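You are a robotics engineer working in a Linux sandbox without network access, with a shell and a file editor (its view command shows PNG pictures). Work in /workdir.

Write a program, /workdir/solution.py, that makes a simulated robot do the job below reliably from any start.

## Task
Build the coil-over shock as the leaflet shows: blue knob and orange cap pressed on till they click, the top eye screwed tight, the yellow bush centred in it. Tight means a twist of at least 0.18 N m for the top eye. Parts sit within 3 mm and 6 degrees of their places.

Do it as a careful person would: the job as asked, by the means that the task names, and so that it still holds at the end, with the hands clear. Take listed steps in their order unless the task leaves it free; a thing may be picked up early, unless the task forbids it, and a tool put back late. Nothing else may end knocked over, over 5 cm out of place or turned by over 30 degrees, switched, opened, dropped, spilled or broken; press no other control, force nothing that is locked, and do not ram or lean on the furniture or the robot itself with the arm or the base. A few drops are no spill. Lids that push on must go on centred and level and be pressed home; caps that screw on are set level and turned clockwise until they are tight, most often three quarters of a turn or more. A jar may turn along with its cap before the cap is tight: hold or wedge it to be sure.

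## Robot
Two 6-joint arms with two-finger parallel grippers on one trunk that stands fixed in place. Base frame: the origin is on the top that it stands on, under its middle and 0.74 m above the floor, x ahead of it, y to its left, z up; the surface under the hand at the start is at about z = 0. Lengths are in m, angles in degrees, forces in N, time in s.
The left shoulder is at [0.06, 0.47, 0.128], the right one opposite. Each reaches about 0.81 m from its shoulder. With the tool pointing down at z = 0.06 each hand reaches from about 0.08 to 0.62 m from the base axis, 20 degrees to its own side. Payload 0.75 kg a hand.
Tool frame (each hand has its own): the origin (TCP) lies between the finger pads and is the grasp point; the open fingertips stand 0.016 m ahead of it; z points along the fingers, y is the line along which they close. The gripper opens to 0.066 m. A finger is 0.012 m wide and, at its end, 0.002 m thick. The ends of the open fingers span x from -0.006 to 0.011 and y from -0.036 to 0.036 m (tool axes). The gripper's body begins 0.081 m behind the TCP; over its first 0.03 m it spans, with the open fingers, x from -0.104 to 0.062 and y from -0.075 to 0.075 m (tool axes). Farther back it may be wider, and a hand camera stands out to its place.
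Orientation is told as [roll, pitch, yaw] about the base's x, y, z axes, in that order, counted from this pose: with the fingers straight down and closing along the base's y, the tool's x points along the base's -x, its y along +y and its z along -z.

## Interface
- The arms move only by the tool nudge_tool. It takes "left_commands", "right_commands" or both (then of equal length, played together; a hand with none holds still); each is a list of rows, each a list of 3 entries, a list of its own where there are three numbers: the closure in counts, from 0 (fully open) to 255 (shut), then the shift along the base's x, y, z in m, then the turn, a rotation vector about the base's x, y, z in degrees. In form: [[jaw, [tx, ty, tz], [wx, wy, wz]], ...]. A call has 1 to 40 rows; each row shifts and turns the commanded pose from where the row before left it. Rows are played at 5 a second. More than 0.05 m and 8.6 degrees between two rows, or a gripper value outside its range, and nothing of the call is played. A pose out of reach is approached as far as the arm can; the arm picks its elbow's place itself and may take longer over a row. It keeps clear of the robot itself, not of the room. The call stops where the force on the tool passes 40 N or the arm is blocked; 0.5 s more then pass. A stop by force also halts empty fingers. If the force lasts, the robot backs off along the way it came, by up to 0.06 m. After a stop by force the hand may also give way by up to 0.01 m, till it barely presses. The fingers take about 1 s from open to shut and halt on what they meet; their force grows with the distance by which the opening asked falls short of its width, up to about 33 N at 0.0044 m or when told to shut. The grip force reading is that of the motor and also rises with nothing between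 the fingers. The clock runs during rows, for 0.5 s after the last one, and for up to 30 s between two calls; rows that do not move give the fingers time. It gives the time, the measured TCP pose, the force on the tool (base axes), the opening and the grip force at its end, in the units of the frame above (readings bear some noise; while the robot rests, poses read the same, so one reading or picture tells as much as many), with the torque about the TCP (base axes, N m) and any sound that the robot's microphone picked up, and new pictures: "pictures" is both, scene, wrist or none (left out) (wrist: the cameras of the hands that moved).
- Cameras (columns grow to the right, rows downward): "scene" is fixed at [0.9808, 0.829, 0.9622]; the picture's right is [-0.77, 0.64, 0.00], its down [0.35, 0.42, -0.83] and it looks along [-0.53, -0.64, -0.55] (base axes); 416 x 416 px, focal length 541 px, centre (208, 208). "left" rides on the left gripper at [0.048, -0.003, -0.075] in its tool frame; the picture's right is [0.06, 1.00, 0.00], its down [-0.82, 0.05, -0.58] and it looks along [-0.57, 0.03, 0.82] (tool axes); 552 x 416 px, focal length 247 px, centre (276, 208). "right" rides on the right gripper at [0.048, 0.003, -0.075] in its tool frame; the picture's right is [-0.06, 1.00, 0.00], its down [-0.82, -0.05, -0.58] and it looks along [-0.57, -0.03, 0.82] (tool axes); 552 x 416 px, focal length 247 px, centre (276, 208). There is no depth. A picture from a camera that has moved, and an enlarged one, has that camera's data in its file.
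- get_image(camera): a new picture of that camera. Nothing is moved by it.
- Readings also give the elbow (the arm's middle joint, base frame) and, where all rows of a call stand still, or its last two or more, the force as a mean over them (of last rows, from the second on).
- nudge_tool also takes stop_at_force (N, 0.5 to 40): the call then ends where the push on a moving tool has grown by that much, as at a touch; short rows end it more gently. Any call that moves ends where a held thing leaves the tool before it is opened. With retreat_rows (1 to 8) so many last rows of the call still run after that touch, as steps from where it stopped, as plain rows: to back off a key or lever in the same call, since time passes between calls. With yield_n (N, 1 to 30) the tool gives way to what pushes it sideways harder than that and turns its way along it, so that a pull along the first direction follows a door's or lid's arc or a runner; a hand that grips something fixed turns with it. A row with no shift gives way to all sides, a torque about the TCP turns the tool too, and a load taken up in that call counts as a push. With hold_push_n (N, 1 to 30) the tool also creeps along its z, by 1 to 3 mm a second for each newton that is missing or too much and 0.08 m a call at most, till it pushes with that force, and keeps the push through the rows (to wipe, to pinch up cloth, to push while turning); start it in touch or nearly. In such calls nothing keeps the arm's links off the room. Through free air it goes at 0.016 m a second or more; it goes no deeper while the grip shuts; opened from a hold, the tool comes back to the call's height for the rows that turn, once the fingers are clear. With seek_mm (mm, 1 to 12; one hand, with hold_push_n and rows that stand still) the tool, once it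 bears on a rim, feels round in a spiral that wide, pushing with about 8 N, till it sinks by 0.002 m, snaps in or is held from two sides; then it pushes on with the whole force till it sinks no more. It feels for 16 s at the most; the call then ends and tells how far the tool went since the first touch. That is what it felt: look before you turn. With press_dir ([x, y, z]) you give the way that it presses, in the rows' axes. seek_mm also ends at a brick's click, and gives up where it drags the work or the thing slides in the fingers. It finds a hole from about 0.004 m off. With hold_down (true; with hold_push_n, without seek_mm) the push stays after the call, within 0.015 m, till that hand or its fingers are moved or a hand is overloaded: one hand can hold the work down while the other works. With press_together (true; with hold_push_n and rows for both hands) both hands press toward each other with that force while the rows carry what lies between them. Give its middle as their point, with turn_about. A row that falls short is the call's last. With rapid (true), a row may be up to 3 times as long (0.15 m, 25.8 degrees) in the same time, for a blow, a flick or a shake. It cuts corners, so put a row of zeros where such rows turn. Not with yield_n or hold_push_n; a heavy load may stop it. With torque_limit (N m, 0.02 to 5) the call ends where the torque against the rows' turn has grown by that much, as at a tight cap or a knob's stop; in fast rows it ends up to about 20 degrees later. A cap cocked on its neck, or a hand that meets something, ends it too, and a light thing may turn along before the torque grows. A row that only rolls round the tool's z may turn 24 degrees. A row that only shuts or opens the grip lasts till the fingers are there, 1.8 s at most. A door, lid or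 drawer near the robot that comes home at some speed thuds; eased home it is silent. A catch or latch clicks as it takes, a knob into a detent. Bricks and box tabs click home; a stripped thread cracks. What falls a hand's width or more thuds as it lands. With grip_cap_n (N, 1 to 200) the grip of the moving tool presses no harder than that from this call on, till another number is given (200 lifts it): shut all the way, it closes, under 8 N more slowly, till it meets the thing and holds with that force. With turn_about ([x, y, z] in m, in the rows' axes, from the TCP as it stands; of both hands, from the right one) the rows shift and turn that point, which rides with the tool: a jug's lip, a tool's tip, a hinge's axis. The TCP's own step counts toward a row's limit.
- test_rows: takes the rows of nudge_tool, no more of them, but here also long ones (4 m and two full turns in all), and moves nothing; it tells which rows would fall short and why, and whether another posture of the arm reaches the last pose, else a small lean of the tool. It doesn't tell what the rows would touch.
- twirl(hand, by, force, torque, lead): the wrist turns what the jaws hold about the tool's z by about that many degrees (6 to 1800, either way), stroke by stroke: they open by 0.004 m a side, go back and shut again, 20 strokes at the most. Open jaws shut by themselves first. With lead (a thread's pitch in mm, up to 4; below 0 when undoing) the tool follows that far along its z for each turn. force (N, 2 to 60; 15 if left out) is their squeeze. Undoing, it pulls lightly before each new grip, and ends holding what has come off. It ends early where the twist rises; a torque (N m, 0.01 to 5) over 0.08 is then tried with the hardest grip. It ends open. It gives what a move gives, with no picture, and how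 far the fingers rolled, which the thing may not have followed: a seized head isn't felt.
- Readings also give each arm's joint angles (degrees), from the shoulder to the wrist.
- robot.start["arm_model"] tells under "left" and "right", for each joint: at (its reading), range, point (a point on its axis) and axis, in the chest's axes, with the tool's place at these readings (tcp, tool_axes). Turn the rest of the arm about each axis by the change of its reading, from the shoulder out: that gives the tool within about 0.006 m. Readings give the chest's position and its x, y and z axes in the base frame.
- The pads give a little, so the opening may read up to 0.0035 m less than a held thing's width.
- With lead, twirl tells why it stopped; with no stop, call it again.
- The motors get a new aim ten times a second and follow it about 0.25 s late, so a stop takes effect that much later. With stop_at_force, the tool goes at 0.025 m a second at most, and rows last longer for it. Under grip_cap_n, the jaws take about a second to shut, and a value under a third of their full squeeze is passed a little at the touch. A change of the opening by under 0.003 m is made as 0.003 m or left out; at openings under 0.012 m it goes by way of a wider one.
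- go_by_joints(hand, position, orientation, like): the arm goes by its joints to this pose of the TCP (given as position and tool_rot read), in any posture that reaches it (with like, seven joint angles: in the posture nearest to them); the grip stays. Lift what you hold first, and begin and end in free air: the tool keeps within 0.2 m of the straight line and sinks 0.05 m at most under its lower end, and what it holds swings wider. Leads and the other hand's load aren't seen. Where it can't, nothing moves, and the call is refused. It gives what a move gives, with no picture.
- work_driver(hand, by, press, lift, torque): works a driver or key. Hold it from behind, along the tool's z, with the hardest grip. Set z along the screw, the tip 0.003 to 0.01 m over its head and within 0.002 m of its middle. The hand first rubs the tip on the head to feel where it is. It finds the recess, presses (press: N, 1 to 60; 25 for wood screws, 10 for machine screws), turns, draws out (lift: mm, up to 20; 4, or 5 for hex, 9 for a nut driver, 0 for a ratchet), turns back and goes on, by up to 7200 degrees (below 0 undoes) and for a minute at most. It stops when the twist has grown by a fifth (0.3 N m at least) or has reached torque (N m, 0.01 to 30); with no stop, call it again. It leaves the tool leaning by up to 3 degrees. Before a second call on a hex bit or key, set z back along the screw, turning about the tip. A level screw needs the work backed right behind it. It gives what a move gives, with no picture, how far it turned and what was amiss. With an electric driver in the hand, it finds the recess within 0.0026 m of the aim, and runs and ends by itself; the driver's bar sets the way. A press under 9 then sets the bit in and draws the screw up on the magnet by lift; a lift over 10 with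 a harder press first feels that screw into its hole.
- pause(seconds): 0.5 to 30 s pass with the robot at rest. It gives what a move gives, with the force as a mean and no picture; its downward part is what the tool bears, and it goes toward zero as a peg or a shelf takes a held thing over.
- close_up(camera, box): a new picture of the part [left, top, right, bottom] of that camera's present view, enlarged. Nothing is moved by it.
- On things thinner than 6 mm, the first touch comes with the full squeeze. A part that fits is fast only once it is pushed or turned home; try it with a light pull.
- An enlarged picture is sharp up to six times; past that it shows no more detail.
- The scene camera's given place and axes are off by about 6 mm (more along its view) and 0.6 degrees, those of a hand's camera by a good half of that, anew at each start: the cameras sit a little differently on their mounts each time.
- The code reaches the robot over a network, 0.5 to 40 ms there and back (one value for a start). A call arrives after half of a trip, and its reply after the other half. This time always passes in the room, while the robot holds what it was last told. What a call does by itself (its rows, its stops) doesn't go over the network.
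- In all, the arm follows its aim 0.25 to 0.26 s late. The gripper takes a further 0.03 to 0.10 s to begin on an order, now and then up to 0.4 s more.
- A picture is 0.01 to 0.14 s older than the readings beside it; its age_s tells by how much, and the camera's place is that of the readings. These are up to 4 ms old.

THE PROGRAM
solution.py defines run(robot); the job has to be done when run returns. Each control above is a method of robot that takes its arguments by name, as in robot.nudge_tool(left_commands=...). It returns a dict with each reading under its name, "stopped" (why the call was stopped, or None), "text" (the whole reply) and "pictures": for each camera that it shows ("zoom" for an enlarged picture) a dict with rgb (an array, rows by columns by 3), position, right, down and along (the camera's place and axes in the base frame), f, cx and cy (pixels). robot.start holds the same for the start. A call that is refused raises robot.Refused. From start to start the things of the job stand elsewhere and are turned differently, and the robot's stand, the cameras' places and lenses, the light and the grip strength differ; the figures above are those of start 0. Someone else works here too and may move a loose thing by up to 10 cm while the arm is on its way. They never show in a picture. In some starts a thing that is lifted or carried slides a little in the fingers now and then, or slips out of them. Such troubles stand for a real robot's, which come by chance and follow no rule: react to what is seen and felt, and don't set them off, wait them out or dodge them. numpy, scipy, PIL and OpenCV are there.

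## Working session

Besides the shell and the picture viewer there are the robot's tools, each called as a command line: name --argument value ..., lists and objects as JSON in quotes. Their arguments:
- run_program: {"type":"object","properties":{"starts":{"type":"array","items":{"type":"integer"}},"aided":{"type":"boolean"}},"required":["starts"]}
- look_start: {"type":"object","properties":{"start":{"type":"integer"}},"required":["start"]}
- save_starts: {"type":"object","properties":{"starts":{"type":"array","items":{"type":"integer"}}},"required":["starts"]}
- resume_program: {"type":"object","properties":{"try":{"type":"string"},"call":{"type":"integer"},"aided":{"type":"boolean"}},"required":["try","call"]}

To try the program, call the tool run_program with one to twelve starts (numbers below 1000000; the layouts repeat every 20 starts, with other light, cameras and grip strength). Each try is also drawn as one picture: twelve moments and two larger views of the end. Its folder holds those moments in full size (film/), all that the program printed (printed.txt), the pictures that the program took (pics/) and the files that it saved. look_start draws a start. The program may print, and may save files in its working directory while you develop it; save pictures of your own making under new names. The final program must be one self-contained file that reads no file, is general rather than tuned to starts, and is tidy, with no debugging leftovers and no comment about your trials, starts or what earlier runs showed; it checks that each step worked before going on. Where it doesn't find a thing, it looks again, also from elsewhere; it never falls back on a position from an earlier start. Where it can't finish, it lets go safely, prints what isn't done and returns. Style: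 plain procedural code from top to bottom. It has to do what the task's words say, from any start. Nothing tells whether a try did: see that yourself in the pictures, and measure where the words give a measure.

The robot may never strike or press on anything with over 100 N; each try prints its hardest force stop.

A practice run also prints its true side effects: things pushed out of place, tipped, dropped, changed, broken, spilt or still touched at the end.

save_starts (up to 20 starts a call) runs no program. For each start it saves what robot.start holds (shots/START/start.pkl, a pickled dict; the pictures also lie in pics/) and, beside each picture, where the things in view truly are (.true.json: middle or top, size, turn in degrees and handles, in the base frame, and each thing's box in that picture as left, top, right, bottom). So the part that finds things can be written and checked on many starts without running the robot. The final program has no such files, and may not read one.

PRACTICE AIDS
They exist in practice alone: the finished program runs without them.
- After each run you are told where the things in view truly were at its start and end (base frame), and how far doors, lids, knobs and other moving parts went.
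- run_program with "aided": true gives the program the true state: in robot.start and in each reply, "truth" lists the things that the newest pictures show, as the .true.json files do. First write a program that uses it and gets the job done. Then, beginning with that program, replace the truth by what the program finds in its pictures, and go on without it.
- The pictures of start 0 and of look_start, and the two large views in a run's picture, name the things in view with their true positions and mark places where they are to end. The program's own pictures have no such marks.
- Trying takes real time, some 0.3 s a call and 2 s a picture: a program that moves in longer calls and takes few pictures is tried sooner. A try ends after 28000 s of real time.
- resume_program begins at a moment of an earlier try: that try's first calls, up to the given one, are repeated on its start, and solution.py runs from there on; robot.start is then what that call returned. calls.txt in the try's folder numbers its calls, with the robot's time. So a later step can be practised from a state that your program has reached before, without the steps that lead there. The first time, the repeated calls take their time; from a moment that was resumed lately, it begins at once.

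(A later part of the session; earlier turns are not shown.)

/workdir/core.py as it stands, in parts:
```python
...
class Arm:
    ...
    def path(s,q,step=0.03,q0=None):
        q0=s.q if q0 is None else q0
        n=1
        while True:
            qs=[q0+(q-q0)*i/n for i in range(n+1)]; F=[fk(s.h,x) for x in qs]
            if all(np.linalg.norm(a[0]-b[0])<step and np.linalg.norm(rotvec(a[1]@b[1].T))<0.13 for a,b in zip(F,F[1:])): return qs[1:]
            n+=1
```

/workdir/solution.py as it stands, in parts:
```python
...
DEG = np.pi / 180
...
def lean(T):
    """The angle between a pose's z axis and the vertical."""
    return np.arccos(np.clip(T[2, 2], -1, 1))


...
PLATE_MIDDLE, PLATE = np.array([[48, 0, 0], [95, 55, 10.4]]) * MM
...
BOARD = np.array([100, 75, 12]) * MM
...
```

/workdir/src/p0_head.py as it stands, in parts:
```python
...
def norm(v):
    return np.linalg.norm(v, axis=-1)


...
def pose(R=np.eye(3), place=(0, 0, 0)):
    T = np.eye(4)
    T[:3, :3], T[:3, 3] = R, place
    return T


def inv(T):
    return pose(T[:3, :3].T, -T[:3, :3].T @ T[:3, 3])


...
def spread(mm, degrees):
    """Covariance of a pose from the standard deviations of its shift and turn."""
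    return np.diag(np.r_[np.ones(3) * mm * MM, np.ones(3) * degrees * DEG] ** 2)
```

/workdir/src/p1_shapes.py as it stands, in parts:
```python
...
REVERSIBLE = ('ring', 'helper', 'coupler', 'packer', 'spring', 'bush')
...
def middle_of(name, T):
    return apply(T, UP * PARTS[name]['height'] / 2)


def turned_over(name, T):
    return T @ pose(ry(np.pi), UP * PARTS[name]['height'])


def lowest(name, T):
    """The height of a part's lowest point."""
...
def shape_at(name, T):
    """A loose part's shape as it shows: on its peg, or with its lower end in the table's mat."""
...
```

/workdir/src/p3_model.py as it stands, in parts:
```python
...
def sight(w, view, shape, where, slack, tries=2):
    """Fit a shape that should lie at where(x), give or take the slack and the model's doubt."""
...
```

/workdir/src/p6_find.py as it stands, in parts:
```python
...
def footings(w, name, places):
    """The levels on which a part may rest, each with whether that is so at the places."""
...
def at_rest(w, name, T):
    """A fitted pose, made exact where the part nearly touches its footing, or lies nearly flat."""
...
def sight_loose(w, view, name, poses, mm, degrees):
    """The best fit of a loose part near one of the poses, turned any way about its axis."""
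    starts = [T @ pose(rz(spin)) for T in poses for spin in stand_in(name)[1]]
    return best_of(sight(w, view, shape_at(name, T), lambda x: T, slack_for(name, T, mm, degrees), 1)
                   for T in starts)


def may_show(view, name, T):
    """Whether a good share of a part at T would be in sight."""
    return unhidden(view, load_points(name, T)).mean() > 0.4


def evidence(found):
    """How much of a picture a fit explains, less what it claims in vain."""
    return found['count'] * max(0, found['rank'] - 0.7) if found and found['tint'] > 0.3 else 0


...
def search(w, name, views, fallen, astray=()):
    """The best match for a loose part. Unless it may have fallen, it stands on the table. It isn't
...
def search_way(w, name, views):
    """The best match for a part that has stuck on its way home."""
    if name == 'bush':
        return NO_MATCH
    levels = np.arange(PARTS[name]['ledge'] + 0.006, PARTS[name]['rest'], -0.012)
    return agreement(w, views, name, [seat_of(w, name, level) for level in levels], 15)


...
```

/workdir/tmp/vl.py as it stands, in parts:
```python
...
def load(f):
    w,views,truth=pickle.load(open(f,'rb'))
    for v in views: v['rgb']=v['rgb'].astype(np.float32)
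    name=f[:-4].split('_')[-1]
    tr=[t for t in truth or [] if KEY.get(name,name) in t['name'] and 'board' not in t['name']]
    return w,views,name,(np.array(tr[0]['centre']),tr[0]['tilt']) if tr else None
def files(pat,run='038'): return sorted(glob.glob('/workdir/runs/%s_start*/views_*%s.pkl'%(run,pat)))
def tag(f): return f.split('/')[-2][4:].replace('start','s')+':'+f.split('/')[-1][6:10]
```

```bash
cd /workdir; cat src/p6_find.py
```

```text
# ---------------------------------------------------------------------------------------------
# Finding the jig and the parts
# ---------------------------------------------------------------------------------------------

def jig_by_colours(view):
    """The jig's place and yaw, roughly: a dark plate with brass bolts, blue jaws, a gold flask."""
    around = np.r_[grid(np.linspace(-55, 151, 8), [-67, 67], [0]),
                   grid([-60, 156], np.linspace(-50, 50, 4), [0])]
    cues = [('dark', grid(np.linspace(-25, 120, 6), [-44, 44], [10]), 1),
            ('dark', grid([-37, 133], [-20, 0, 20], [10]), 0.5),
            ('dark', grid([0], [0], np.linspace(100, 150, 4)), 0.5),
            ('gold', grid([85], [-10, 0, 10], np.linspace(65, 110, 4)), 1),
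            ('gold', grid([-36, 132], [-44, 44], [13]), 1),
            ('blue', grid([-12, 12], [-18, 18], [22, 37]), 1), ('pale', around, 1)]
    places = grid(np.arange(0.08, 0.3, 0.003), np.arange(-0.18, 0.18, 0.003), [0])
    found = []
    for yaw in (90 * DEG, -90 * DEG):
        score = 0
        for colour, points, weight in cues:
            uv = project(view, places[:, None] + MM * points @ rz(yaw).T)[0]
            score = score + weight * sample(layer(view, colour), uv).mean(1)
        found.append((score.max(), [*places[score.argmax(), :2], yaw]))
    return max(found)[1]


def screens(w, jig=True, but=()):
    """The shapes and poses of what is on the jig, and of the jig itself or else the held part."""
    found = [(SHAPE[name], T) for name, T in w['mounted'].items() if name not in but]
    if jig:
        return found + [(JIG, jig_pose(w['x']))]
    return found + [(SHAPE[w[hand]['held']], held_pose(w, hand)) for hand in HANDS if w[hand]['held']]


def convincing(found):
    return bool(found) and found['score'] > 0.42 and found['surprise'] < 30 and found['count'] > 20


def sight_jig(w, view, tries=2, hiding=()):
    """Correct the model by the jig as this view shows it. False if it doesn't show it well."""
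    found = sight(w, refresh(w, view, hiding), JIG, jig_pose, spread(0.25, 0.08), tries)
    good = bool(found) and found['score'] > 0.55 and found['surprise'] < 40 and found['count'] > 50
    show(w, view, 'jig', JIG, found, good)
    if good:
        learn(w, view, found)
    return good


def sight_fingers(w, view):
    """Correct the camera's mount by where it shows the fingers."""
    view['screens'] = []
    found = sight(w, view, finger_outline(view['width']),
                  lambda x: tool_pose(view['camera'], view['q'], x), spread(0.3, 0.3))
    show(w, view, 'fingers', finger_outline(view['width']), found, found and found['score'] > 0.6)
    if found and found['score'] > 0.6 and found['surprise'] < 25:
        learn(w, view, found)


def calibrate(w, views):
    """Fit the model to the first views, the clearest first. Gives the views that agreed."""
    def clarity(view):
        found = sight(w, refresh(w, view), JIG, jig_pose, spread(0.25, 0.08), 4)
        return found['rank'] + 0.05 * np.log(found['count']) if found else 0

    views = sorted(views, key=clarity, reverse=True)
    agreed = []
    for tries in (4, 1):
        w['doubt'] = np.diag(ERRORS ** 2)
        for view in views:
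            if view['camera'] in HANDS:
                sight_fingers(w, view)
        agreed = [view for view in views if sight_jig(w, view, tries)]
    return agreed


def look_around(w, hand):
    """Pictures of the arm's half of the table from above, the jig in most of them."""
    towards = heading(jig_pose(w['x'])[:3, 3] - SHOULDER[hand])
    inward, views = np.sign(towards), []
    for aside, out, height, tilt, roll in ((-30, 0.22, 0.3, -12, 20), (-20, 0.36, 0.31, 5, -25),
                                           (0, 0.3, 0.31, 35, 0), (8, 0.33, 0.31, 5, 30),
                                           (0, 0.2, 0.3, -15, 0)):
        turn = towards + inward * aside * DEG
        place = SHOULDER[hand] * [1, 1, 0] + rz(turn) @ [out, 0, height]
        if travel(w, hand, pose(facing(turn, tilt * DEG) @ rz(inward * roll * DEG), place)):
            views.append(look(w, hand))
    return views


def survey(w):
    """Look over the table with every camera, and find the jig roughly."""
    for hand in HANDS:
        swing(w, hand, w[hand]['q'])
        park(w, hand)
    scene = look(w, 'scene')
    w['x'][SLOT['jig']] = jig_by_colours(scene)
    closer = look(w, 'scene', apply(jig_pose(w['x']), [0.04, 0, 0.12]), 0.2)
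    sight_jig(w, closer, 4)
    w['near'], w['far'] = HANDS if np.sin(w['x'][SLOT['jig']][2]) < 0 else HANDS[::-1]
    return [scene, closer] + look_around(w, w['near']) + look_around(w, w['far'])


NO_MATCH = dict(T=None, score=0, evidence=0)
STEP = 4 * MM
TABLE = grid(np.arange(140) * STEP - 0.12, np.arange(250) * STEP - 0.5, [0]).reshape(140, 250, 3)


def rough_maps(view, name, poses, places, possible):
    """How well a part's round stand-in matches the view, in each of the poses and at each place of
    a grid; 0 where it is hidden."""
    shape = stand_in(name)[0]
    scores = np.zeros((len(poses), *places.shape[:2]))
    tops = places + UP * min(PARTS[name]['height'], 0.055)
    seen = possible.copy()
    seen[possible] = unhidden(view, tops[possible])
    near = cv2.dilate(layer(view, shape[0]['colour']), np.ones((21, 21)))
    tinted = seen & (sample(near, project(view, tops)[0]) > 0.4)
    for i, j in grid(range(0, len(places), 20), range(0, places.shape[1], 20), [0])[:, :2]:
        tile = np.s_[int(i):int(i) + 20, int(j):int(j) + 20]
        feet = places[tile][tinted[tile]]
        for lie, score in zip(poses, scores) if len(feet) else ():
            T = shifted(lie, feet[norm(feet - feet.mean(0)).argmin()])
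            edges = visible_edges(dict(view, screens=[]), shape, T)
            if len(edges['points']) > 10:
                uv = project(view, feet[:, None] + apply(lie, edges['points']))[0]
                normals = picture_edges(view, edges, T)[1]
                score[tile][tinted[tile]] = support(view, edges, normals, uv, 'coarse')
    return np.where(seen, scores - 0.2, 0)


def match_maps(views, name, poses, level, possible=np.ones(TABLE.shape[:2], bool)):
    """How well the views show a part on this level, in each pose and at each place of the table."""
    maps = (rough_maps(view, name, poses, TABLE + level * UP, possible) for view in views)
    return np.maximum(sum(scores * abs(scores) for scores in maps), 0) ** 0.5


def find_board(views):
    """The pose of the board on whose pegs four of the parts are kept."""
    maps = {name: match_maps(views, name, [pose()], peg[2])[0].astype(np.float32)
            for name, peg in PEGS.items()}
    found = []
    for yaw in np.arange(0, 360, 2) * DEG:
        cells = {name: (TABLE + rz(yaw) @ peg - TABLE[0, 0]) / STEP for name, peg in PEGS.items()}
        score = sum(sample(maps[name], cells[name][..., 1::-1]) for name in PEGS)
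        found.append((score.max(), yaw, score.argmax()))
    _, yaw, cell = max(found)
    return pose(rz(yaw), TABLE.reshape(-1, 3)[cell])


def footings(w, name, places):
    """The levels on which a part may rest, each with whether that is so at the places."""
    local = apply(inv(w['board']), places)[..., :2]
    on_board = (abs(local) < BOARD[:2]).all(-1)
    on_plate = (abs(apply(inv(jig_pose(w['x'])), places) - PLATE_MIDDLE) < PLATE)[..., :2].all(-1)
    found = [(0, ~on_board & ~on_plate), (BOARD[2], on_board), (PLATE[2], on_plate)]
    if name in PEGS:
        found.append((PEGS[name][2], norm(local - PEGS[name][:2]) < 0.016))
    return found


def is_flat(T):
    return abs(T[2, 2]) == 1


def at_rest(w, name, T):
    """A fitted pose, made exact where the part nearly touches its footing, or lies nearly flat."""
    if name in REVERSIBLE and T[2, 2] < -0.5:
        T = turned_over(name, T)
    middle, bottom = middle_of(name, T), lowest(name, T)
    levels = [0] + [level for level, here in footings(w, name, middle) if here]
    level = min(levels, key=lambda level: abs(level - bottom))
    if abs(level - bottom) > 6 * MM:
        return T
    if abs(T[2, 2]) < np.cos(5 * DEG):
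        return shifted(T, (level - bottom) * UP)
    flat = pose(rz(heading(T[:3, 1]) - np.pi / 2), [*middle[:2], level])
    return flat if T[2, 2] > 0 else turned_over(name, flat)


def slack_for(name, T, mm, degrees):
    """How far a loose part may be from T: its middle sideways, and its axis by so many degrees."""
    frame = np.kron(np.diag([1, 0]), np.eye(3)) + np.kron(np.diag([0, 1]), T[:3, :3])
    frame[:3, 3:] = np.cross(np.eye(3), middle_of(name, T) - T[:3, 3]) @ T[:3, :3]
    turns = [0.4 + degrees, 0.4 + degrees * (name != 'bush'), 18 if name in STAND_IN else 0.01]
    return frame @ spread([mm, mm, 0.4 + 0.4 * degrees], turns) @ frame.T


def sight_loose(w, view, name, poses, mm, degrees):
    """The best fit of a loose part near one of the poses, turned any way about its axis."""
    starts = [T @ pose(rz(spin)) for T in poses for spin in stand_in(name)[1]]
    return best_of(sight(w, view, shape_at(name, T), lambda x: T, slack_for(name, T, mm, degrees), 1)
                   for T in starts)


def may_show(view, name, T):
    """Whether a good share of a part at T would be in sight."""
    return unhidden(view, load_points(name, T)).mean() > 0.4


def evidence(found):
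    """How much of a picture a fit explains, less what it claims in vain."""
    return found['count'] * max(0, found['rank'] - 0.7) if found and found['tint'] > 0.3 else 0


def agreement(w, views, name, poses, degrees):
    """The pose, near one of those given, on which the three closest views agree best; with its
    score, and the evidence for it."""
    middle = middle_of(name, poses[0])
    views = sorted((view for view in views if may_show(view, name, poses[0])),
                   key=lambda view: norm(view['T'][:3, 3] - middle) / view['f'])[:3]
    matches = [NO_MATCH]
    for first in views[:2]:
        fits = [sight_loose(w, first, name, [T], 4, degrees) for T in poses]
        for found in sorted(filter(evidence, fits), key=evidence)[-2:]:
            seen = []
            for view in [view for view in views if view is not first] + [first]:
                T = found['T']
                slack = np.linalg.inv(found['info'] + np.linalg.inv(found['cov'])) + spread(1, 0.3)
                seen.append(sight(w, view, shape_at(name, T), lambda x: T, slack, 1))
                found = seen[-1] if evidence(seen[-1]) else found
            ranks = sorted(other['rank'] if evidence(other) else 0.5 for other in seen)
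            matches.append(dict(T=at_rest(w, name, found['T']), score=np.mean(ranks[-2:]),
                                evidence=sum(map(evidence, seen))))
            note('     agree', name, np.array(ranks), matches[-1]['evidence'], middle_of(name, found['T']) * 1e3, lean(found['T']) / DEG)
    return max(matches, key=lambda match: match['evidence'])


def search(w, name, views, fallen, astray=()):
    """The best match for a loose part. Unless it may have fallen, it stands on the table. It isn't
    where other parts are, but for those that are astray."""
    poses, around = lies(name) if fallen else [pose()], surroundings(w, [name, *astray])
    peaks = []
    for level, possible in footings(w, name, TABLE)[:4 if fallen else 1]:
        scores = match_maps(views, name, poses, level, possible)
        for i, j in zip(*best_peaks(scores.max(0), 12)):
            foot, best = TABLE[i, j] + level * UP, np.argsort(-scores[:, i, j])[:4]
            if scores[best[0], i, j] > 0 and off_posts(around, TABLE[i, j:j + 1]) > 4 * MM:
                peaks.append((scores[best[0], i, j], [shifted(poses[k], foot) for k in best]))
    peaks.sort(key=lambda peak: -peak[0])
    best = NO_MATCH
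    for rough, near in peaks[:7]:
        behind = 1 - rough / peaks[0][0]
        if behind < (0.25 if best['score'] > 1.1 else 0.5):
            match = agreement(w, views, name, near, 8 * fallen)
            note('  candidate', name, middle_of(name, near[0]) * 1e3, rough, match['score'])
            if match['score'] - 0.3 * behind > best['score']:
                best = dict(match, score=match['score'] - 0.3 * behind)
    return best


def find_parts(w, views):
    """Find all the loose parts, the most striking first, and how far off the leaflet must be."""
    views = [refresh(w, view, screens(w)) for view in views]
    note_views(w, 'survey', views)
    w['board'] = find_board(views)
    note('board', w['board'][:3, 3] * 1e3, heading(w['board'][:3, 0]) / DEG)
    w['loose'] = {name: w['board'] @ pose(place=peg) for name, peg in PEGS.items()}
    for name in ('spring', 'cap', 'ring', 'helper', 'knob', 'cone', 'coupler', 'perch'):
        match = search(w, name, views, False)
        note('found', name, match['score'], match['T'] is not None and match['T'][:3, 3] * 1e3)
        if match['score'] > 0.9:
            w['loose'][name] = match['T']
    feet = apply(inv(jig_pose(w['x'])), [T[:3, 3] for T in w['loose'].values()])
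    w['leaflet'] = max(0.15, feet[:, 1].max() + 0.06)


def look_closely(w, hand, name):
    """Bring a loose part's pose up to date with the hand's camera. False if it isn't there."""
    T = w['loose'][name]
    view = refresh(w, look(w, hand), screens(w))
    degrees = 0 if is_flat(T) else 3
    if name in ('helper', 'spring'):
        found = sight_loose(w, view, name, [T], 4, degrees)
    else:
        found = sight(w, view, shape_at(name, T), lambda x: T, slack_for(name, T, 4, degrees), 1)
    show(w, view, name, SHAPE[name], found, convincing(found))
    if convincing(found):
        seen = learn(w, view, found)
        if is_flat(T):
            seen[2, 3] = T[2, 3]
        w['loose'][name] = at_rest(w, name, seen)
    return convincing(found)


def look_above(w, spot, radius):
    """Pictures of all within a radius of a spot: two from above it, one from the scene camera."""
    hand = min(HANDS, key=lambda hand: norm(spot - SHOULDER[hand]))
    set_jaws(w, hand, OPEN)
    views = []
    for aside in (-35, 35):
        for tilt, distance in ((-10, 0.2), (5, 0.2), (-25, 0.2), (20, 0.2), (-10, 0.3), (-40, 0.25)):
            R = facing(heading(spot - SHOULDER[hand]) + aside * DEG, tilt * DEG)
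            if travel(w, hand, pose(R, spot - R @ ry(-30 * DEG)[:, 2] * distance)):
                views.append(look(w, hand, spot, radius))
                break
    park(w, hand)
    return [refresh(w, view, screens(w)) for view in views + [look(w, 'scene', spot, radius)]]


def is_astray(w, name, views):
    """Whether a loose part is missing from its place in views that should show it."""
    T = w['loose'][name]
    fits = [sight_loose(w, view, name, [T], 2, 0) for view in views if may_show(view, name, T)]
    return bool(fits) and not any(convincing(found) and found['rank'] > 0.9 for found in fits)


def find_again(w, name, spot=None):
    """Look for a part, however it may lie: near a spot, if one is given, then all over the table.
    What is found is checked from close by. Parts near the spot may have been pushed, too."""
    for hand in [None] * (spot is not None) + [w['near'], w['far']]:
        if hand:
            views = look_around(w, hand) + [look(w, 'scene')]
            views, astray = [refresh(w, view, screens(w)) for view in views], []
        else:
            views = look_above(w, spot, 0.24)
            astray = [other for other, T in w['loose'].items()
                      if norm((T[:3, 3] - spot)[:2]) < 0.15 and is_astray(w, other, views)]
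        note_views(w, 'wide ' + name, views)
        for other in astray:
            match = search(w, other, views, True, astray)
            note('astray', other, match['score'], match['score'] and middle_of(other, match['T']) * 1e3)
            if match['score'] > 1:
                w['loose'][other] = match['T']
        matches = [search(w, name, views, True, astray), search_way(w, name, views)]
        for match in sorted(matches, key=lambda match: -match['score']):
            if match['score'] > 0.8 and confirm(w, name, match['T']):
                return True
    return False


def search_way(w, name, views):
    """The best match for a part that has stuck on its way home."""
    if name == 'bush':
        return NO_MATCH
    levels = np.arange(PARTS[name]['ledge'] + 0.006, PARTS[name]['rest'], -0.012)
    return agreement(w, views, name, [seat_of(w, name, level) for level in levels], 15)


def closest_match(w, name, views, T):
    """The best match for a part in close views of about the pose T. Lying flat is the likeliest."""
    middle = middle_of(name, T)
    flat = pose(place=[*middle[:2], max(level for level, here in footings(w, name, middle) if here)])
    free = agreement(w, views, name, [T, turned_over(name, T)], 8)
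    match = agreement(w, views, name, [flat, turned_over(name, flat)], 0)
    return match if match['evidence'] > 0.88 * free['evidence'] else free


def confirm(w, name, T):
    """Look closely at what seems to be a part, and note how it lies. False if it is none."""
    views = look_above(w, middle_of(name, T), 0.04 + PARTS[name]['height'] / 2)
    note_views(w, 'close ' + name, views)
    match = closest_match(w, name, views, T)
    note('found again', name, match['score'], match['score'] and (middle_of(name, match['T']) * 1e3, lean(match['T']) / DEG))
    if match['score'] > 0.95:
        w['loose'][name] = match['T']
    return match['score'] > 0.95
```

```bash
cd /workdir; cat src/p7_handle.py src/p9_run.py; cat tmp/t14.py tmp/vl.py
```

```text
# ---------------------------------------------------------------------------------------------
# Taking parts, and setting them down
# ---------------------------------------------------------------------------------------------

SOFT_GRIP = 6  # N, under which the cone stays round


def holder(w):
    return next((hand for hand in HANDS if w[hand]['held']), None)


def held_pose(w, hand, x=None):
    x = w['x'] if x is None else x
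    return tool_pose(hand, w[hand]['q'], x) @ grip_pose(w[hand], x)


def loosen_grip(w, mm, degrees):
    """Allow for the held part's having moved in the fingers."""
    name = w[holder(w)]['held']
    w['doubt'][SLOT['grip'], SLOT['grip']] += spread(mm, np.array([1, 1, name in STAND_IN]) * degrees)


def sight_held(w, hand, view):
    """Correct the grip by the held part as this view shows it. False if it doesn't show it."""
    name = w[hand]['held']
    refresh(w, view, screens(w))
    found = sight(w, view, SHAPE[name], lambda x: held_pose(w, hand, x), spread(0.2, 0.2), 3)
    if view['camera'] == hand and not (convincing(found) and found['surprise'] < 12):
        loosen_grip(w, 4, 7)
        found = sight(w, view, SHAPE[name], lambda x: held_pose(w, hand, x), spread(0.2, 0.2), 6)
    show(w, view, 'held ' + name, SHAPE[name], found, convincing(found))
    if convincing(found):
        learn(w, view, found)
    return convincing(found)


def grip(w, hand, name):
    """Shut the fingers on a part; they open again unless they stop at about its width."""
    opening = w[hand]['width']
    w[hand]['gripped'] = set_jaws(w, hand, 0, SOFT_GRIP if name == 'cone' else 200)
    good = 0.45 * PARTS[name]['width'] < w[hand]['gripped'] < PARTS[name]['width'] + 3 * MM
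    if not good:
        set_jaws(w, hand, opening)
    return good


def start_holding(w, hand, name, T):
    """Count a part, gripped while it had the pose T, as held midway between the fingers."""
    w[hand].update(held=name, grip=inv(tool(w, hand)) @ T)
    w[hand]['grip'][1, 3] = 0
    w['x'][SLOT['grip']] = w['doubt'][SLOT['grip']] = w['doubt'][:, SLOT['grip']] = 0
    loosen_grip(w, 1.5, 2.5)


def let_go(w, hand):
    """Open the fingers and draw the hand back; gives where the part was left."""
    name, T = w[hand]['held'], held_pose(w, hand)
    set_jaws(w, hand, min(OPEN, w[hand]['width'] + 0.015))
    w[hand]['held'] = None
    slide(w, hand, backed(tool(w, hand), 0.04, 0.005), 0.008)
    return T


def pick(w, name, plan):
    """Look at a loose part from close by, take it and lift it. False if that failed."""
    hand, arm = plan['hand'], w[plan['hand']]

    def grasp():
        return grasp_of(name, w['loose'][name], plan['across'], plan['tilt'], plan['low'])

    set_jaws(w, hand, plan['opening'])
    start = backed(grasp(), 0.04, 0.005)
    if not travel(w, hand, start):
        return False
    for distance, tolerance in ((0.02, 2 * MM), (0.004, 1.2 * MM)):
        good = (look_closely(w, hand, name) and norm(gap(grasp(), tool(w, hand))[3:]) < 25 * DEG
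                and settle(w, hand, backed(grasp(), distance), tolerance))
        if not good:
            break
    for distance in (0, 1.5 * MM, 3 * MM) if good else ():
        settle(w, hand, backed(grasp(), distance), tries=3)
        good = grip(w, hand, name)
        note('gripped', name, arm['gripped'], gap(tool(w, hand), grasp()) * [1e3, 1e3, 1e3, 57, 57, 57])
        if good or arm['gripped'] < PARTS[name]['width']:
            break
    if not good:
        slide(w, hand, start)
        return False
    if name == 'bush':
        w['loose'][name][:3, :3] = rz(heading(-grasp()[:3, 1]))
    start_holding(w, hand, name, w['loose'].pop(name))
    if is_threaded(w, name, held_pose(w, hand)):
        azimuth = azimuth_of(w, hand, 0)
        for level in (held_offset(w, hand)[2, 3] + 6 * MM, top_of_way(name)):
            lower(w, hand, level, azimuth, 0.004)
    else:
        slide(w, hand, backed(tool(w, hand), 0, 0.032), 0.006)
    return not load_lost(arm) and sight_held(w, hand, look(w, hand))


def hold_of(w, hand):
    """The pose of the held part's foot in the tool frame."""
    return grip_pose(w[hand], w['x']) @ LEADING_END[w[hand]['held']]


def has_slid(w, hand):
    """Whether the held part hangs too low in the fingers to be carried safely."""
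    part = PARTS[w[hand]['held']]
    tips = apply(inv(grip_pose(w[hand], w['x'])), FINGERTIP)[:, 2].min()
    return tips > max(part['low'], MM) + max(3.2 * MM, 0.08 * part['height'])


def set_down(w, hand):
    """Put the held part on the table, where it can be fetched well. False if there's no way."""
    name = w[hand]['held']
    for T in free_places(w, hand, name, held_pose(w, hand), grip_pose(w[hand], w['x'])):
        spot = middle_of(name, T @ grip_pose(w[hand], w['x'])) * [1, 1, 0]
        note('set down', name, spot, lean(T @ grip_pose(w[hand], w['x'])) / DEG)
        if travel(w, hand, shifted(T, 0.03 * UP)):
            break
    else:
        return False
    loosen_grip(w, 1, 2)
    sight_held(w, hand, look(w, hand))
    T = release_of(name, grip_pose(w[hand], w['x']), spot, heading(T[:3, 1]) - np.pi / 2)
    settle(w, hand, shifted(T, 0.008 * UP), 2 * MM)
    slide(w, hand, shifted(T, -0.002 * UP), 0.003)
    T = let_go(w, hand)
    if lean(T) < 12 * DEG:
        w['loose'][name] = pose(rz(heading(T[:3, 0])), T[:3, 3] * [1, 1, 0])
    else:
        find_again(w, name, spot)
    return True


def make_room(w, name):
    """Move away the loose part that is most in the way of another. False if there is none."""
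    apart = {other: norm(T[:3, 3] - w['loose'][name][:3, 3]) for other, T in w['loose'].items()}
    for other in sorted(apart, key=lambda other: apart[other] - PARTS[other]['height']):
        plan = other != name and apart[other] < IN_THE_WAY and plan_staging(w, other)
        if plan:
            return pick(w, other, plan) and set_down(w, plan['hand'])
    return False
# ---------------------------------------------------------------------------------------------
# The job
# ---------------------------------------------------------------------------------------------

def new_state(robot):
    w = dict(robot=robot, x=np.zeros(len(ERRORS)), doubt=np.diag(ERRORS ** 2), views={}, clicks=0,
             white={camera: np.array([150.0, 168, 175]) for camera in HANDS + ('scene',)},
             loose={}, mounted={}, board=pose(place=-UP), leaflet=0.15, side=0)
    w['to do'] = list(PARTS)
    for hand in HANDS:
        w[hand] = dict(jaw=0, bias=np.zeros(6), held=None, refused=[])
    take_readings(w, robot.start)
    return w


def look_for_lost(w, hand):
    """Find the part that has left the fingers: on its axis, if it was lost there, or elsewhere."""
    name = w[hand]['held']
    set_jaws(w, hand, opening_for(name))
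    T = let_go(w, hand)
    if is_threaded(w, name, T):
        put_on_record(w, name, T)
        if measure(w, hand, name) is not None:
            return
        del w['mounted'][name]
    find_again(w, name, T[:3, 3] * [1, 1, 0])


def put_on(w, name):
    """Fetch a part and put it on. It is set down for a better grip, or looked for, as need be."""
    tries, searches, cornered = 2, 0, False
    for _ in range(24):
        hand = holder(w)
        if name in w['mounted'] or searches >= 4:
            break
        if hand and load_lost(w[hand]):
            look_for_lost(w, hand)
        elif hand and w[hand]['held'] == name and tries and (cornered or not has_slid(w, hand)):
            tries -= not thread_on(w, hand, name)
        elif hand:
            cornered = not set_down(w, hand)
        elif name not in w['loose']:
            searches += not find_again(w, name)
        else:
            plan = plan_fetch(w, name, w['loose'][name])
            tries = 2 if plan else 0
            plan = plan or plan_staging(w, name)
            note('plan', name, tries, plan)
            if not (pick(w, name, plan) if plan else make_room(w, name)) and not holder(w):
                searches += not plan
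                find_again(w, name, w['loose'].pop(name)[:3, 3])
    return name in w['mounted']


def fit_part(w, name):
    """One step of the leaflet. True if the part is seen, and heard or felt, to be home."""
    part, clicks = PARTS[name], w['clicks']
    hand = w[part['arm']]
    for _ in range(4):
        if not put_on(w, name):
            return False
        note_step(w, 'on' + name)
        miss = measure(w, hand, name)
        if miss is not None and name == 'bush':
            return centre_bush(w, hand, miss)
        if miss is None or part['level'] + miss > part['rest'] + (5 if name in PUSHES else 2.8) * MM:
            find_again(w, name, w['mounted'].pop(name)[:3, 3] * [1, 1, 0])
        elif name == 'eye':
            return screw_eye(w) or screw_eye(w)
        else:
            return name not in PUSHES or w['clicks'] > clicks or press_home(w, name)
    return False


def stand_clear(w):
    """Put down whatever is held, and take both hands away."""
    hand = holder(w)
    if hand and not load_lost(w[hand]) and not set_down(w, hand):
        below = backed(tool(w, hand), 0, -held_pose(w, hand)[2, 3])
        follow(w, hand, line_to(w, hand, below, 0.005), stop_at_force=12)
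    if holder(w):
        let_go(w, hand)
    for hand in HANDS:
        park(w, hand) or park(w, hand)


def assemble(w):
    while w['to do']:
        note_step(w, w['to do'][0])
        if not fit_part(w, w['to do'][0]):
            note('FAILED', w['to do'][0])
            break
        w['to do'].pop(0)


def run(robot):
    w = new_state(robot)
    try:
        find_parts(w, calibrate(w, survey(w)))
        assemble(w)
    except robot.Refused as refusal:
        print('The robot refused a call:', refusal)
    stand_clear(w)
    print('Not done: ' + ', '.join(w['to do']) if w['to do'] else 'The shock is built.')
exec(open('/workdir/tmp/vl.py').read())
solution.note=lambda *a:None
import re
run=sys.argv[2] if len(sys.argv)>2 else '038'
seen=set()
for f in files('close_*',run)[int(sys.argv[1])::2]:
    w,views,name,tr=load(f)
    c=int(f.split('/')[-1][6:10]); log=open(f.rsplit('/',1)[0]+'/log.txt').read()
    key=(f.split('/')[-2],name); n=sum(k[:2]==key for k in seen); seen.add(key+(c,))
    if n>=2: continue
    wide=[g for g in sorted(glob.glob(f.rsplit('/',1)[0]+'/views_*wide_%s.pkl'%name)) if g<f][-1]
    t=time.time(); w0,v0,_,_=load(wide); ms=[search(w0,name,v0,True,list(w0['loose'])),search_way(w0,name,v0)]; m0=max(ms,key=lambda m:m['score']); t1=time.time()
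    d=lambda m:'%.2f %s %3d'%(m['score'],(middle_of(name,m['T'])*1e3).round().astype(int),lean(m['T'])/DEG) if m['score'] else '-'
    m=closest_match(w,name,views,m0['T']) if m0['score'] else m0
    print(tag(f),name,'true',tr and ((tr[0]*1e3).astype(int).tolist(),tr[1]),'| wide',d(m0),'(%.2f) | close'%min(x['score'] for x in ms),d(m),'%d+%ds'%(t1-t,time.time()-t1),flush=True)
import sys,glob,pickle,time; sys.path.insert(0,'/workdir')
from solution import *
import solution
KEY={'spring':'main spring','eye':'top eye','ring':'preload ring','bush':'eye bush'}
def load(f):
    w,views,truth=pickle.load(open(f,'rb'))
    for v in views: v['rgb']=v['rgb'].astype(np.float32)
    name=f[:-4].split('_')[-1]
    tr=[t for t in truth or [] if KEY.get(name,name) in t['name'] and 'board' not in t['name']]
    return w,views,name,(np.array(tr[0]['centre']),tr[0]['tilt']) if tr else None
def files(pat,run='038'): return sorted(glob.glob('/workdir/runs/%s_start*/views_*%s.pkl'%(run,pat)))
def tag(f): return f.split('/')[-2][4:].replace('start','s')+':'+f.split('/')[-1][6:10]
```

```bash
cd /workdir; nproc; ls runs/0{38,41,42}_*/views_*close_* | wc -l; cat > tmp/t22.py <<'EOF'
exec(open('/workdir/tmp/vl.py').read())
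solution.note=lambda *a:None
def agree_all(w, views, name, T0, degrees):
    middle = middle_of(name, T0)
    views = sorted((view for view in views if may_show(view, name, T0)), key=lambda view: norm(view['T'][:3, 3] - middle) / view['f'])[:3]
    out=[]
    for first in views[:2]:
        found = sight_loose(w, first, name, [T0], 4, degrees)
        if not evidence(found): continue
        seen = []
        for view in [view for view in views if view is not first] + [first]:
            T = found['T']
            slack = np.linalg.inv(found['info'] + np.linalg.inv(found['cov'])) + spread(1, 0.3)
            seen.append(sight(w, view, shape_at(name, T), lambda x: T, slack, 1))
            found = seen[-1] if evidence(seen[-1]) else found
        out.append(dict(T=found['T'],rest=at_rest(w,name,found['T']),seen=[s and {k:s[k] for k in ('count','rank','score','tint','surprise')} for s in seen],low=lowest(name,found['T'])))
    return out
res=[]
fs=sum((files('close_*',r) for r in ('038','041','042')),[])
for f in fs[int(sys.argv[1])::2]:
    w,views,name,tr=load(f)
    if not tr or name in REVERSIBLE: continue
    wide=[g for g in sorted(glob.glob(f.rsplit('/',1)[0]+'/views_*wide_%s.pkl'%name)) if g<f][-1]
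    w0,v0,_,_=load(wide); ms=[search(w0,name,v0,True,list(w0['loose'])),search_way(w0,name,v0)]; m0=max(ms,key=lambda m:m['score'])
    if not m0['score']: continue
    T=m0['T']; middle=middle_of(name,T)
    flat = pose(place=[*middle[:2], max(level for level, here in footings(w, name, middle) if here)])
    r=dict(tag=tag(f),name=name,tr=tr,wide=T,h={k:agree_all(w,views,name,P,d) for k,P,d in (('free',T,8),('freeT',turned_over(name,T),8),('flat',flat,0),('flatT',turned_over(name,flat),0))})
    res.append(r); print(r['tag'],name,flush=True)
pickle.dump(res,open('/workdir/tmp/hyp%s.pkl'%sys.argv[1],'wb'))
EOF
(python3 tmp/t22.py 0 > tmp/o0.txt 2>&1 & python3 tmp/t22.py 1 > tmp/o1.txt 2>&1; wait); tail -3 tmp/o0.txt tmp/o1.txt
```

```text
2
282tail: option used in invalid context -- 3
```

```bash
cd /workdir; ls tmp/hyp*; wc -l tmp/o0.txt tmp/o1.txt; tail -n 3 tmp/o0.txt; cat > tmp/t23.py <<'EOF'
import pickle,sys; sys.path.insert(0,'/workdir')
from solution import *
res=sum((pickle.load(open('/workdir/tmp/hyp%d.pkl'%i,'rb')) for i in (0,1)),[])
res.sort(key=lambda r:(r['name'],r['tag']))
print(len(res))
for r in res:
    if r['name'] not in ('seat',): continue
    print(r['tag'],r['name'],(r['tr'][0]*1e3).round(),r['tr'][1])
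    for k,ms in r['h'].items():
        for m in ms[:1]:
            print('    %6s lean %3d low %5.1f d %4.1f'%(k,lean(m['T'])/DEG,m['low']*1e3,norm(middle_of(r['name'],m['T'])-r['tr'][0])*1e3),' '.join('%3d:%.2f'%(s['count'],s['rank']) if s else '-' for s in m['seen']))
EOF
python3 tmp/t23.py | head -90
```

```text
tmp/hyp0.pkl
tmp/hyp1.pkl
  46 tmp/o0.txt
  45 tmp/o1.txt
  91 total
s8:0174 knob
s8:0331 seat
s8:0388 seat
91
s11:0444 seat [ 236. -199.   12.] 15
      free lean  15 low   0.7 d  2.4 971:1.04 336:1.17 1026:1.14
     freeT lean 168 low   2.9 d  3.0 491:0.77 230:0.89 488:0.92
     flatT lean 179 low   2.2 d  5.9 482:0.68 226:0.69 487:0.73
s11:1652 seat [ 288. -144.    5.] 0
      free lean   0 low   0.5 d  2.6 1060:1.12 316:1.17 1059:1.16
     freeT lean 176 low  -5.5 d  5.6 467:1.18 220:1.06 439:1.23
      flat lean   0 low   0.2 d  2.5 1056:1.14 319:1.18 1060:1.16
     flatT lean 178 low  -5.2 d  5.7 488:0.99 213:1.05 439:1.20
s14:0244 seat [67. 72. 13.] 176
      free lean  38 low  76.9 d 190.4 405:0.39 149:0.48 326:0.80
     freeT lean 141 low  81.6 d 194.1 311:0.31 108:0.47 211:0.79
s14:0267 seat [67. 72. 13.] 176
      free lean   6 low   5.5 d  3.0 1045:0.60 247:0.36 1100:0.73
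     freeT lean 175 low   7.9 d  1.8 497:1.32 182:0.42 499:1.29
     flatT lean 177 low   6.2 d  2.7 494:1.10 175:0.45 496:1.13
s14:0304 seat [336. 187.   5.] 0
      free lean   1 low  -0.5 d  1.4 1044:1.03 272:1.21 1041:1.04
     freeT lean 174 low  -3.5 d  2.5 482:0.89 188:0.93 478:0.89
      flat lean   1 low  -0.3 d  1.3 1014:1.04 274:1.19 1042:1.03
     flatT lean 178 low  -1.9 d  2.2 491:0.87 190:1.02 490:0.81
s14:0309 seat [250. 375.   5.] 0
      free lean   1 low   1.7 d  3.4 1090:0.93 299:1.10 1097:0.89
     freeT lean 175 low  -1.4 d  3.0 494:0.81 202:1.00 488:0.82
      flat lean   1 low   1.7 d  3.4 1095:0.93 299:1.11 1099:0.88
     flatT lean 179 low  -2.8 d  4.4 495:0.90 203:1.07 489:0.96
s17:0337 seat [252. 151.   5.] 180
      free lean   3 low   4.9 d  7.0 937:0.80 329:0.74 828:0.89
     freeT lean 177 low  -1.7 d  3.5 433:1.15 225:1.14 408:1.18
      flat lean   0 low   3.4 d  4.5 917:0.80 329:0.55 819:0.92
     flatT lean 178 low   0.1 d  3.0 437:1.19 229:1.18 386:1.17
s17:0376 seat [281. 150.   5.] 0
      free lean   0 low   0.7 d  2.6 944:1.21 335:0.99 734:1.14
     freeT lean 176 low  -7.6 d  7.2 429:1.04 222:0.91 335:1.10
      flat lean   0 low   0.7 d  2.7 928:1.18 333:1.00 733:1.14
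     flatT lean 178 low  -5.8 d  6.5 431:1.08 226:0.97 351:1.08
s19:0257 seat [ 285. -149.    5.] 0
      free lean   0 low   1.4 d  2.4 1070:1.14 331:1.23 1075:1.15
     freeT lean 179 low  -2.8 d  4.0 470:1.19 182:1.28 944:1.07
      flat lean   0 low   1.2 d  2.2 1064:1.19 331:1.23 1074:1.15
     flatT lean 178 low  -3.1 d  4.0 493:1.04 210:1.24 415:1.23
s1:0416 seat [ 302. -185.    7.] 173
      free lean   1 low   6.8 d  5.6 944:0.69 279:0.83 611:0.87
     freeT lean 173 low   1.0 d  2.4 437:1.21 182:1.36 290:1.15
      flat lean   0 low   5.4 d  3.9 924:0.71 269:0.84 607:0.83
     flatT lean 178 low   2.7 d  2.5 435:0.86 184:1.11 291:1.07
s1:0469 seat [  15. -148.    5.] 0
      free lean   0 low   1.0 d  2.6 1025:1.09 343:0.39 854:1.11
     freeT lean 176 low  -6.8 d  6.5 454:1.08 220:0.40 372:1.07
      flat lean   0 low   0.3 d  2.3 969:1.14 353:0.38 869:1.08
     flatT lean 178 low  -5.4 d  6.0 460:0.95 216:0.41 384:1.12
s1:0507 seat [  19. -150.    5.] 0
      free lean   0 low   1.3 d  5.1 1024:1.10 353:0.39 890:1.05
     freeT lean 175 low  -4.9 d  6.3 458:0.98 230:0.39 402:1.04
      flat lean   0 low   1.1 d  5.0 1003:1.15 353:0.39 889:1.07
     flatT lean 178 low  -2.4 d  5.2 455:0.99 228:0.40 399:1.06
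s3:0352 seat [ 273. -392.    5.] 0
      free lean   1 low   3.4 d  3.6 1067:1.17 420:0.47 1043:1.25
     freeT lean 172 low  -5.3 d  3.6 454:0.91 254:0.49 474:1.22
      flat lean   1 low   3.4 d  3.5 1070:1.19 420:0.47 1037:1.25
     flatT lean 178 low  -4.9 d  5.2 431:1.09 258:0.50 438:1.25
s8:0290 seat [  61. -187.    5.] 180
      free lean   6 low  -3.5 d  4.1 1086:0.81 284:0.67 1088:0.87
     freeT lean 178 low  -2.5 d  4.3 474:1.16 201:1.29 493:1.14
      flat lean   1 low   3.2 d  4.4 1097:0.89 291:0.85 1098:0.84
     flatT lean 179 low  -1.2 d  3.5 497:1.23 201:1.27 506:1.13
s8:0331 seat [ 159. -345.    5.] 180
      free lean   1 low   7.6 d  8.6 1188:1.08 258:0.82 1191:1.10
     freeT lean 176 low   1.8 d  4.3 475:1.26 181:1.01 476:1.32
      flat lean   0 low   5.2 d  6.4 1184:1.02 256:0.88 1193:1.07
     flatT lean 179 low   0.5 d  3.9 493:1.26 181:1.22 493:1.29
s8:0359 seat [ 159. -345.    5.] 180
      free lean   2 low   7.2 d  8.3 1186:1.15 252:0.84 1189:1.14
     freeT lean 177 low  -0.1 d  3.5 489:1.37 181:1.05 499:1.37
      flat lean   0 low   5.3 d  6.0 1187:1.07 254:0.89 1189:1.07
     flatT lean 179 low   0.2 d  3.4 490:1.33 181:1.22 494:1.35
s8:0388 seat [ 159. -345.    5.] 180
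      free lean   1 low   7.7 d  8.6 1189:1.11 252:0.82 1191:1.07
     freeT lean 176 low   1.8 d  3.8 479:1.29 179:0.97 486:1.25
      flat lean   0 low   6.0 d  6.4 1187:1.05 254:0.89 1201:1.02
     flatT lean 179 low   0.6 d  3.3 490:1.30 181:1.22 491:1.27
s8:0419 seat [ 159. -345.    5.] 180
      free lean   1 low   7.9 d  8.7 1191:1.15 259:0.80 1196:1.14
     freeT lean 176 low   1.5 d  3.7 480:1.30 181:1.02 488:1.35
      flat lean   0 low   5.6 d  6.2 1192:1.08 256:0.88 1196:1.09
     flatT lean 179 low   0.7 d  3.3 492:1.33 181:1.22 497:1.34
s8:0470 seat [295.  18.   5.] 180
      free lean   4 low   2.0 d  4.7 1065:0.84 283:0.83 1109:0.84
     freeT lean 179 low  -0.1 d  3.2 494:1.21 194:1.33 491:1.19
```

```bash
cd /workdir; cat > tmp/t23.py <<'EOF'
import pickle,sys; sys.path.insert(0,'/workdir')
from solution import *
from collections import Counter
res=sum((pickle.load(open('/workdir/tmp/hyp%d.pkl'%i,'rb')) for i in (0,1)),[])
res.sort(key=lambda r:(r['name'],r['tag']))
res=[r for r in res if any(norm(middle_of(r['name'],m['T'])-r['tr'][0])<0.015 for ms in r['h'].values() for m in ms)]
print(len(res),Counter((r['name'],int(round(r['tr'][1]/90))) for r in res))
def ev(m,off,p):
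    return sum(s['count']**p*max(0,s['rank']-off) for s in m['seen'] if s and s['tint']>0.3)
def hover(r,m):
    return min(abs(m['low']-l) for l in (0,)+((BOARD[2],PLATE[2]) if r['tr'][0][2]>0.0115+ (0.003 if r['name'] not in ('seat','perch') else 0) else ()))*1e3
def choose(r,off,p,pen,keep=0.88):
    val=lambda m: ev(m,off,p)*np.exp(-pen*min(hover(r,m),6))
    free=max(r['h']['free']+r['h']['freeT'],key=val,default=None)
    flat=max(r['h']['flat']+r['h']['flatT'],key=val,default=None)
    if flat and (not free or val(flat)>keep*val(free)): return flat
    return free
def wrong(r,m): return abs(lean(m['rest'])/DEG-r['tr'][1])>25
for off,p,pen in [(0.7,1,0),(0.7,0.5,0),(0.7,0.3,0),(0.7,0,0),(0.8,0.5,0),(0.85,0.5,0),(0.7,1,0.05),(0.7,0.5,0.03),(0.7,0.5,0.06),(0.7,0.3,0.03),(0.7,0.3,0.06),(0.7,0,0.06),(0.8,0.5,0.06)]:
    bad=[r['tag']+r['name'] for r in res if wrong(r,choose(r,off,p,pen))]
    marg=[]
    for r in res:
        val=lambda m: ev(m,off,p)*np.exp(-pen*min(hover(r,m),6))+1e-6
        al=sum(r['h'].values(),[])
        g=[val(m) for m in al if not wrong(r,m)]; b=[val(m) for m in al if wrong(r,m)]
        if g and b: marg.append(max(g)/max(b))
    print(off,p,pen,bad,np.sort(marg)[:10].round(2))
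EOF
python3 tmp/t23.py
```

```text
78 Counter({('knob', 1): 17, ('cap', 2): 12, ('seat', 0): 10, ('seat', 2): 9, ('knob', 0): 5, ('cone', 1): 4, ('perch', 2): 4, ('perch', 0): 4, ('cap', 1): 3, ('eye', 1): 3, ('cone', 2): 2, ('cone', 0): 2, ('cap', 0): 1, ('eye', 0): 1, ('knob', 2): 1})
0.7 1 0 ['s19:0100knob', 's8:0331seat', 's8:0359seat', 's8:0388seat', 's8:0419seat'] [0.66 0.66 0.69 0.7  0.87 1.17 1.17 1.2  1.2  1.22]
0.7 0.5 0 [] [1.06 1.07 1.08 1.12 1.14 1.16 1.2  1.24 1.24 1.27]
0.7 0.3 0 [] [1.01 1.09 1.15 1.18 1.19 1.22 1.22 1.23 1.25 1.25]
0.7 0 0 ['s8:0511seat'] [0.77 1.   1.01 1.02 1.04 1.04 1.04 1.04 1.06 1.07]
0.8 0.5 0 [] [1.12 1.13 1.16 1.21 1.21 1.29 1.3  1.3  1.31 1.32]
0.85 0.5 0 [] [1.09 1.16 1.16 1.3  1.3  1.31 1.32 1.35 1.35 1.38]
0.7 1 0.05 ['s19:0100knob', 's8:0331seat', 's8:0419seat'] [0.86 0.89 0.9  0.91 0.94 1.16 1.21 1.21 1.22 1.26]
0.7 0.5 0.03 [] [1.11 1.15 1.24 1.24 1.25 1.26 1.27 1.28 1.28 1.28]
0.7 0.5 0.06 [] [1.15 1.16 1.2  1.21 1.23 1.25 1.28 1.28 1.29 1.33]
0.7 0.3 0.03 [] [1.07 1.08 1.14 1.15 1.18 1.2  1.24 1.26 1.28 1.29]
0.7 0.3 0.06 [] [1.08 1.1  1.11 1.14 1.15 1.24 1.25 1.26 1.3  1.3 ]
0.7 0 0.06 ['s11:0111knob', 's17:0114knob', 's1:0084knob', 's8:0078knob'] [0.89 0.98 0.99 0.99 0.99 1.04 1.11 1.11 1.13 1.16]
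0.8 0.5 0.06 [] [1.14 1.21 1.22 1.22 1.26 1.29 1.3  1.35 1.36 1.36]
```

```bash
cd /workdir; cat >> tmp/t23.py <<'EOF'
print()
for p,q,keep in [(0.5,1,0.88),(0.5,1.3,0.85),(0.5,1.5,0.82),(1,2,0.77),(1,2.5,0.72),(1,3,0.68)]:
    def ev(m,off,p_):
        return sum(s['count']**p*max(0,s['rank']-off)**q for s in m['seen'] if s and s['tint']>0.3)
    bad=[r['tag']+r['name'] for r in res if wrong(r,choose(r,0.7,p,0,keep))]
    marg=[]
    for r in res:
        val=lambda m: ev(m,0.7,p)+1e-6
        al=sum(r['h'].values(),[])
        g=[val(m) for m in al if not wrong(r,m)]; b=[val(m) for m in al if wrong(r,m)]
        if g and b: marg.append((max(g)/max(b))**(1/q))
    errs=np.array([abs(lean(choose(r,0.7,p,0,keep)['rest'])/DEG-r['tr'][1]) for r in res])
    print(p,q,bad,np.sort(marg)[:10].round(2),np.sort(errs)[-8:].round())
EOF
python3 tmp/t23.py | tail -n 6
```

```text
0.5 1 [] [1.06 1.07 1.08 1.12 1.14 1.16 1.2  1.24 1.24 1.27] [1. 1. 1. 1. 1. 1. 2. 2.]
0.5 1.3 [] [1.1  1.11 1.12 1.15 1.16 1.2  1.22 1.23 1.23 1.24] [1. 1. 1. 1. 1. 1. 2. 2.]
0.5 1.5 [] [1.05 1.1  1.13 1.19 1.2  1.21 1.21 1.24 1.24 1.24] [1. 1. 1. 1. 1. 1. 2. 2.]
1 2 [] [0.99 1.01 1.01 1.02 1.06 1.16 1.2  1.24 1.25 1.26] [1. 1. 1. 1. 1. 1. 2. 2.]
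1 2.5 [] [1.07 1.09 1.1  1.1  1.12 1.13 1.15 1.21 1.24 1.24] [1. 1. 1. 1. 1. 1. 2. 2.]
1 3 [] [1.09 1.1  1.13 1.13 1.14 1.16 1.2  1.21 1.21 1.22] [1. 1. 1. 1. 1. 1. 2. 2.]
```

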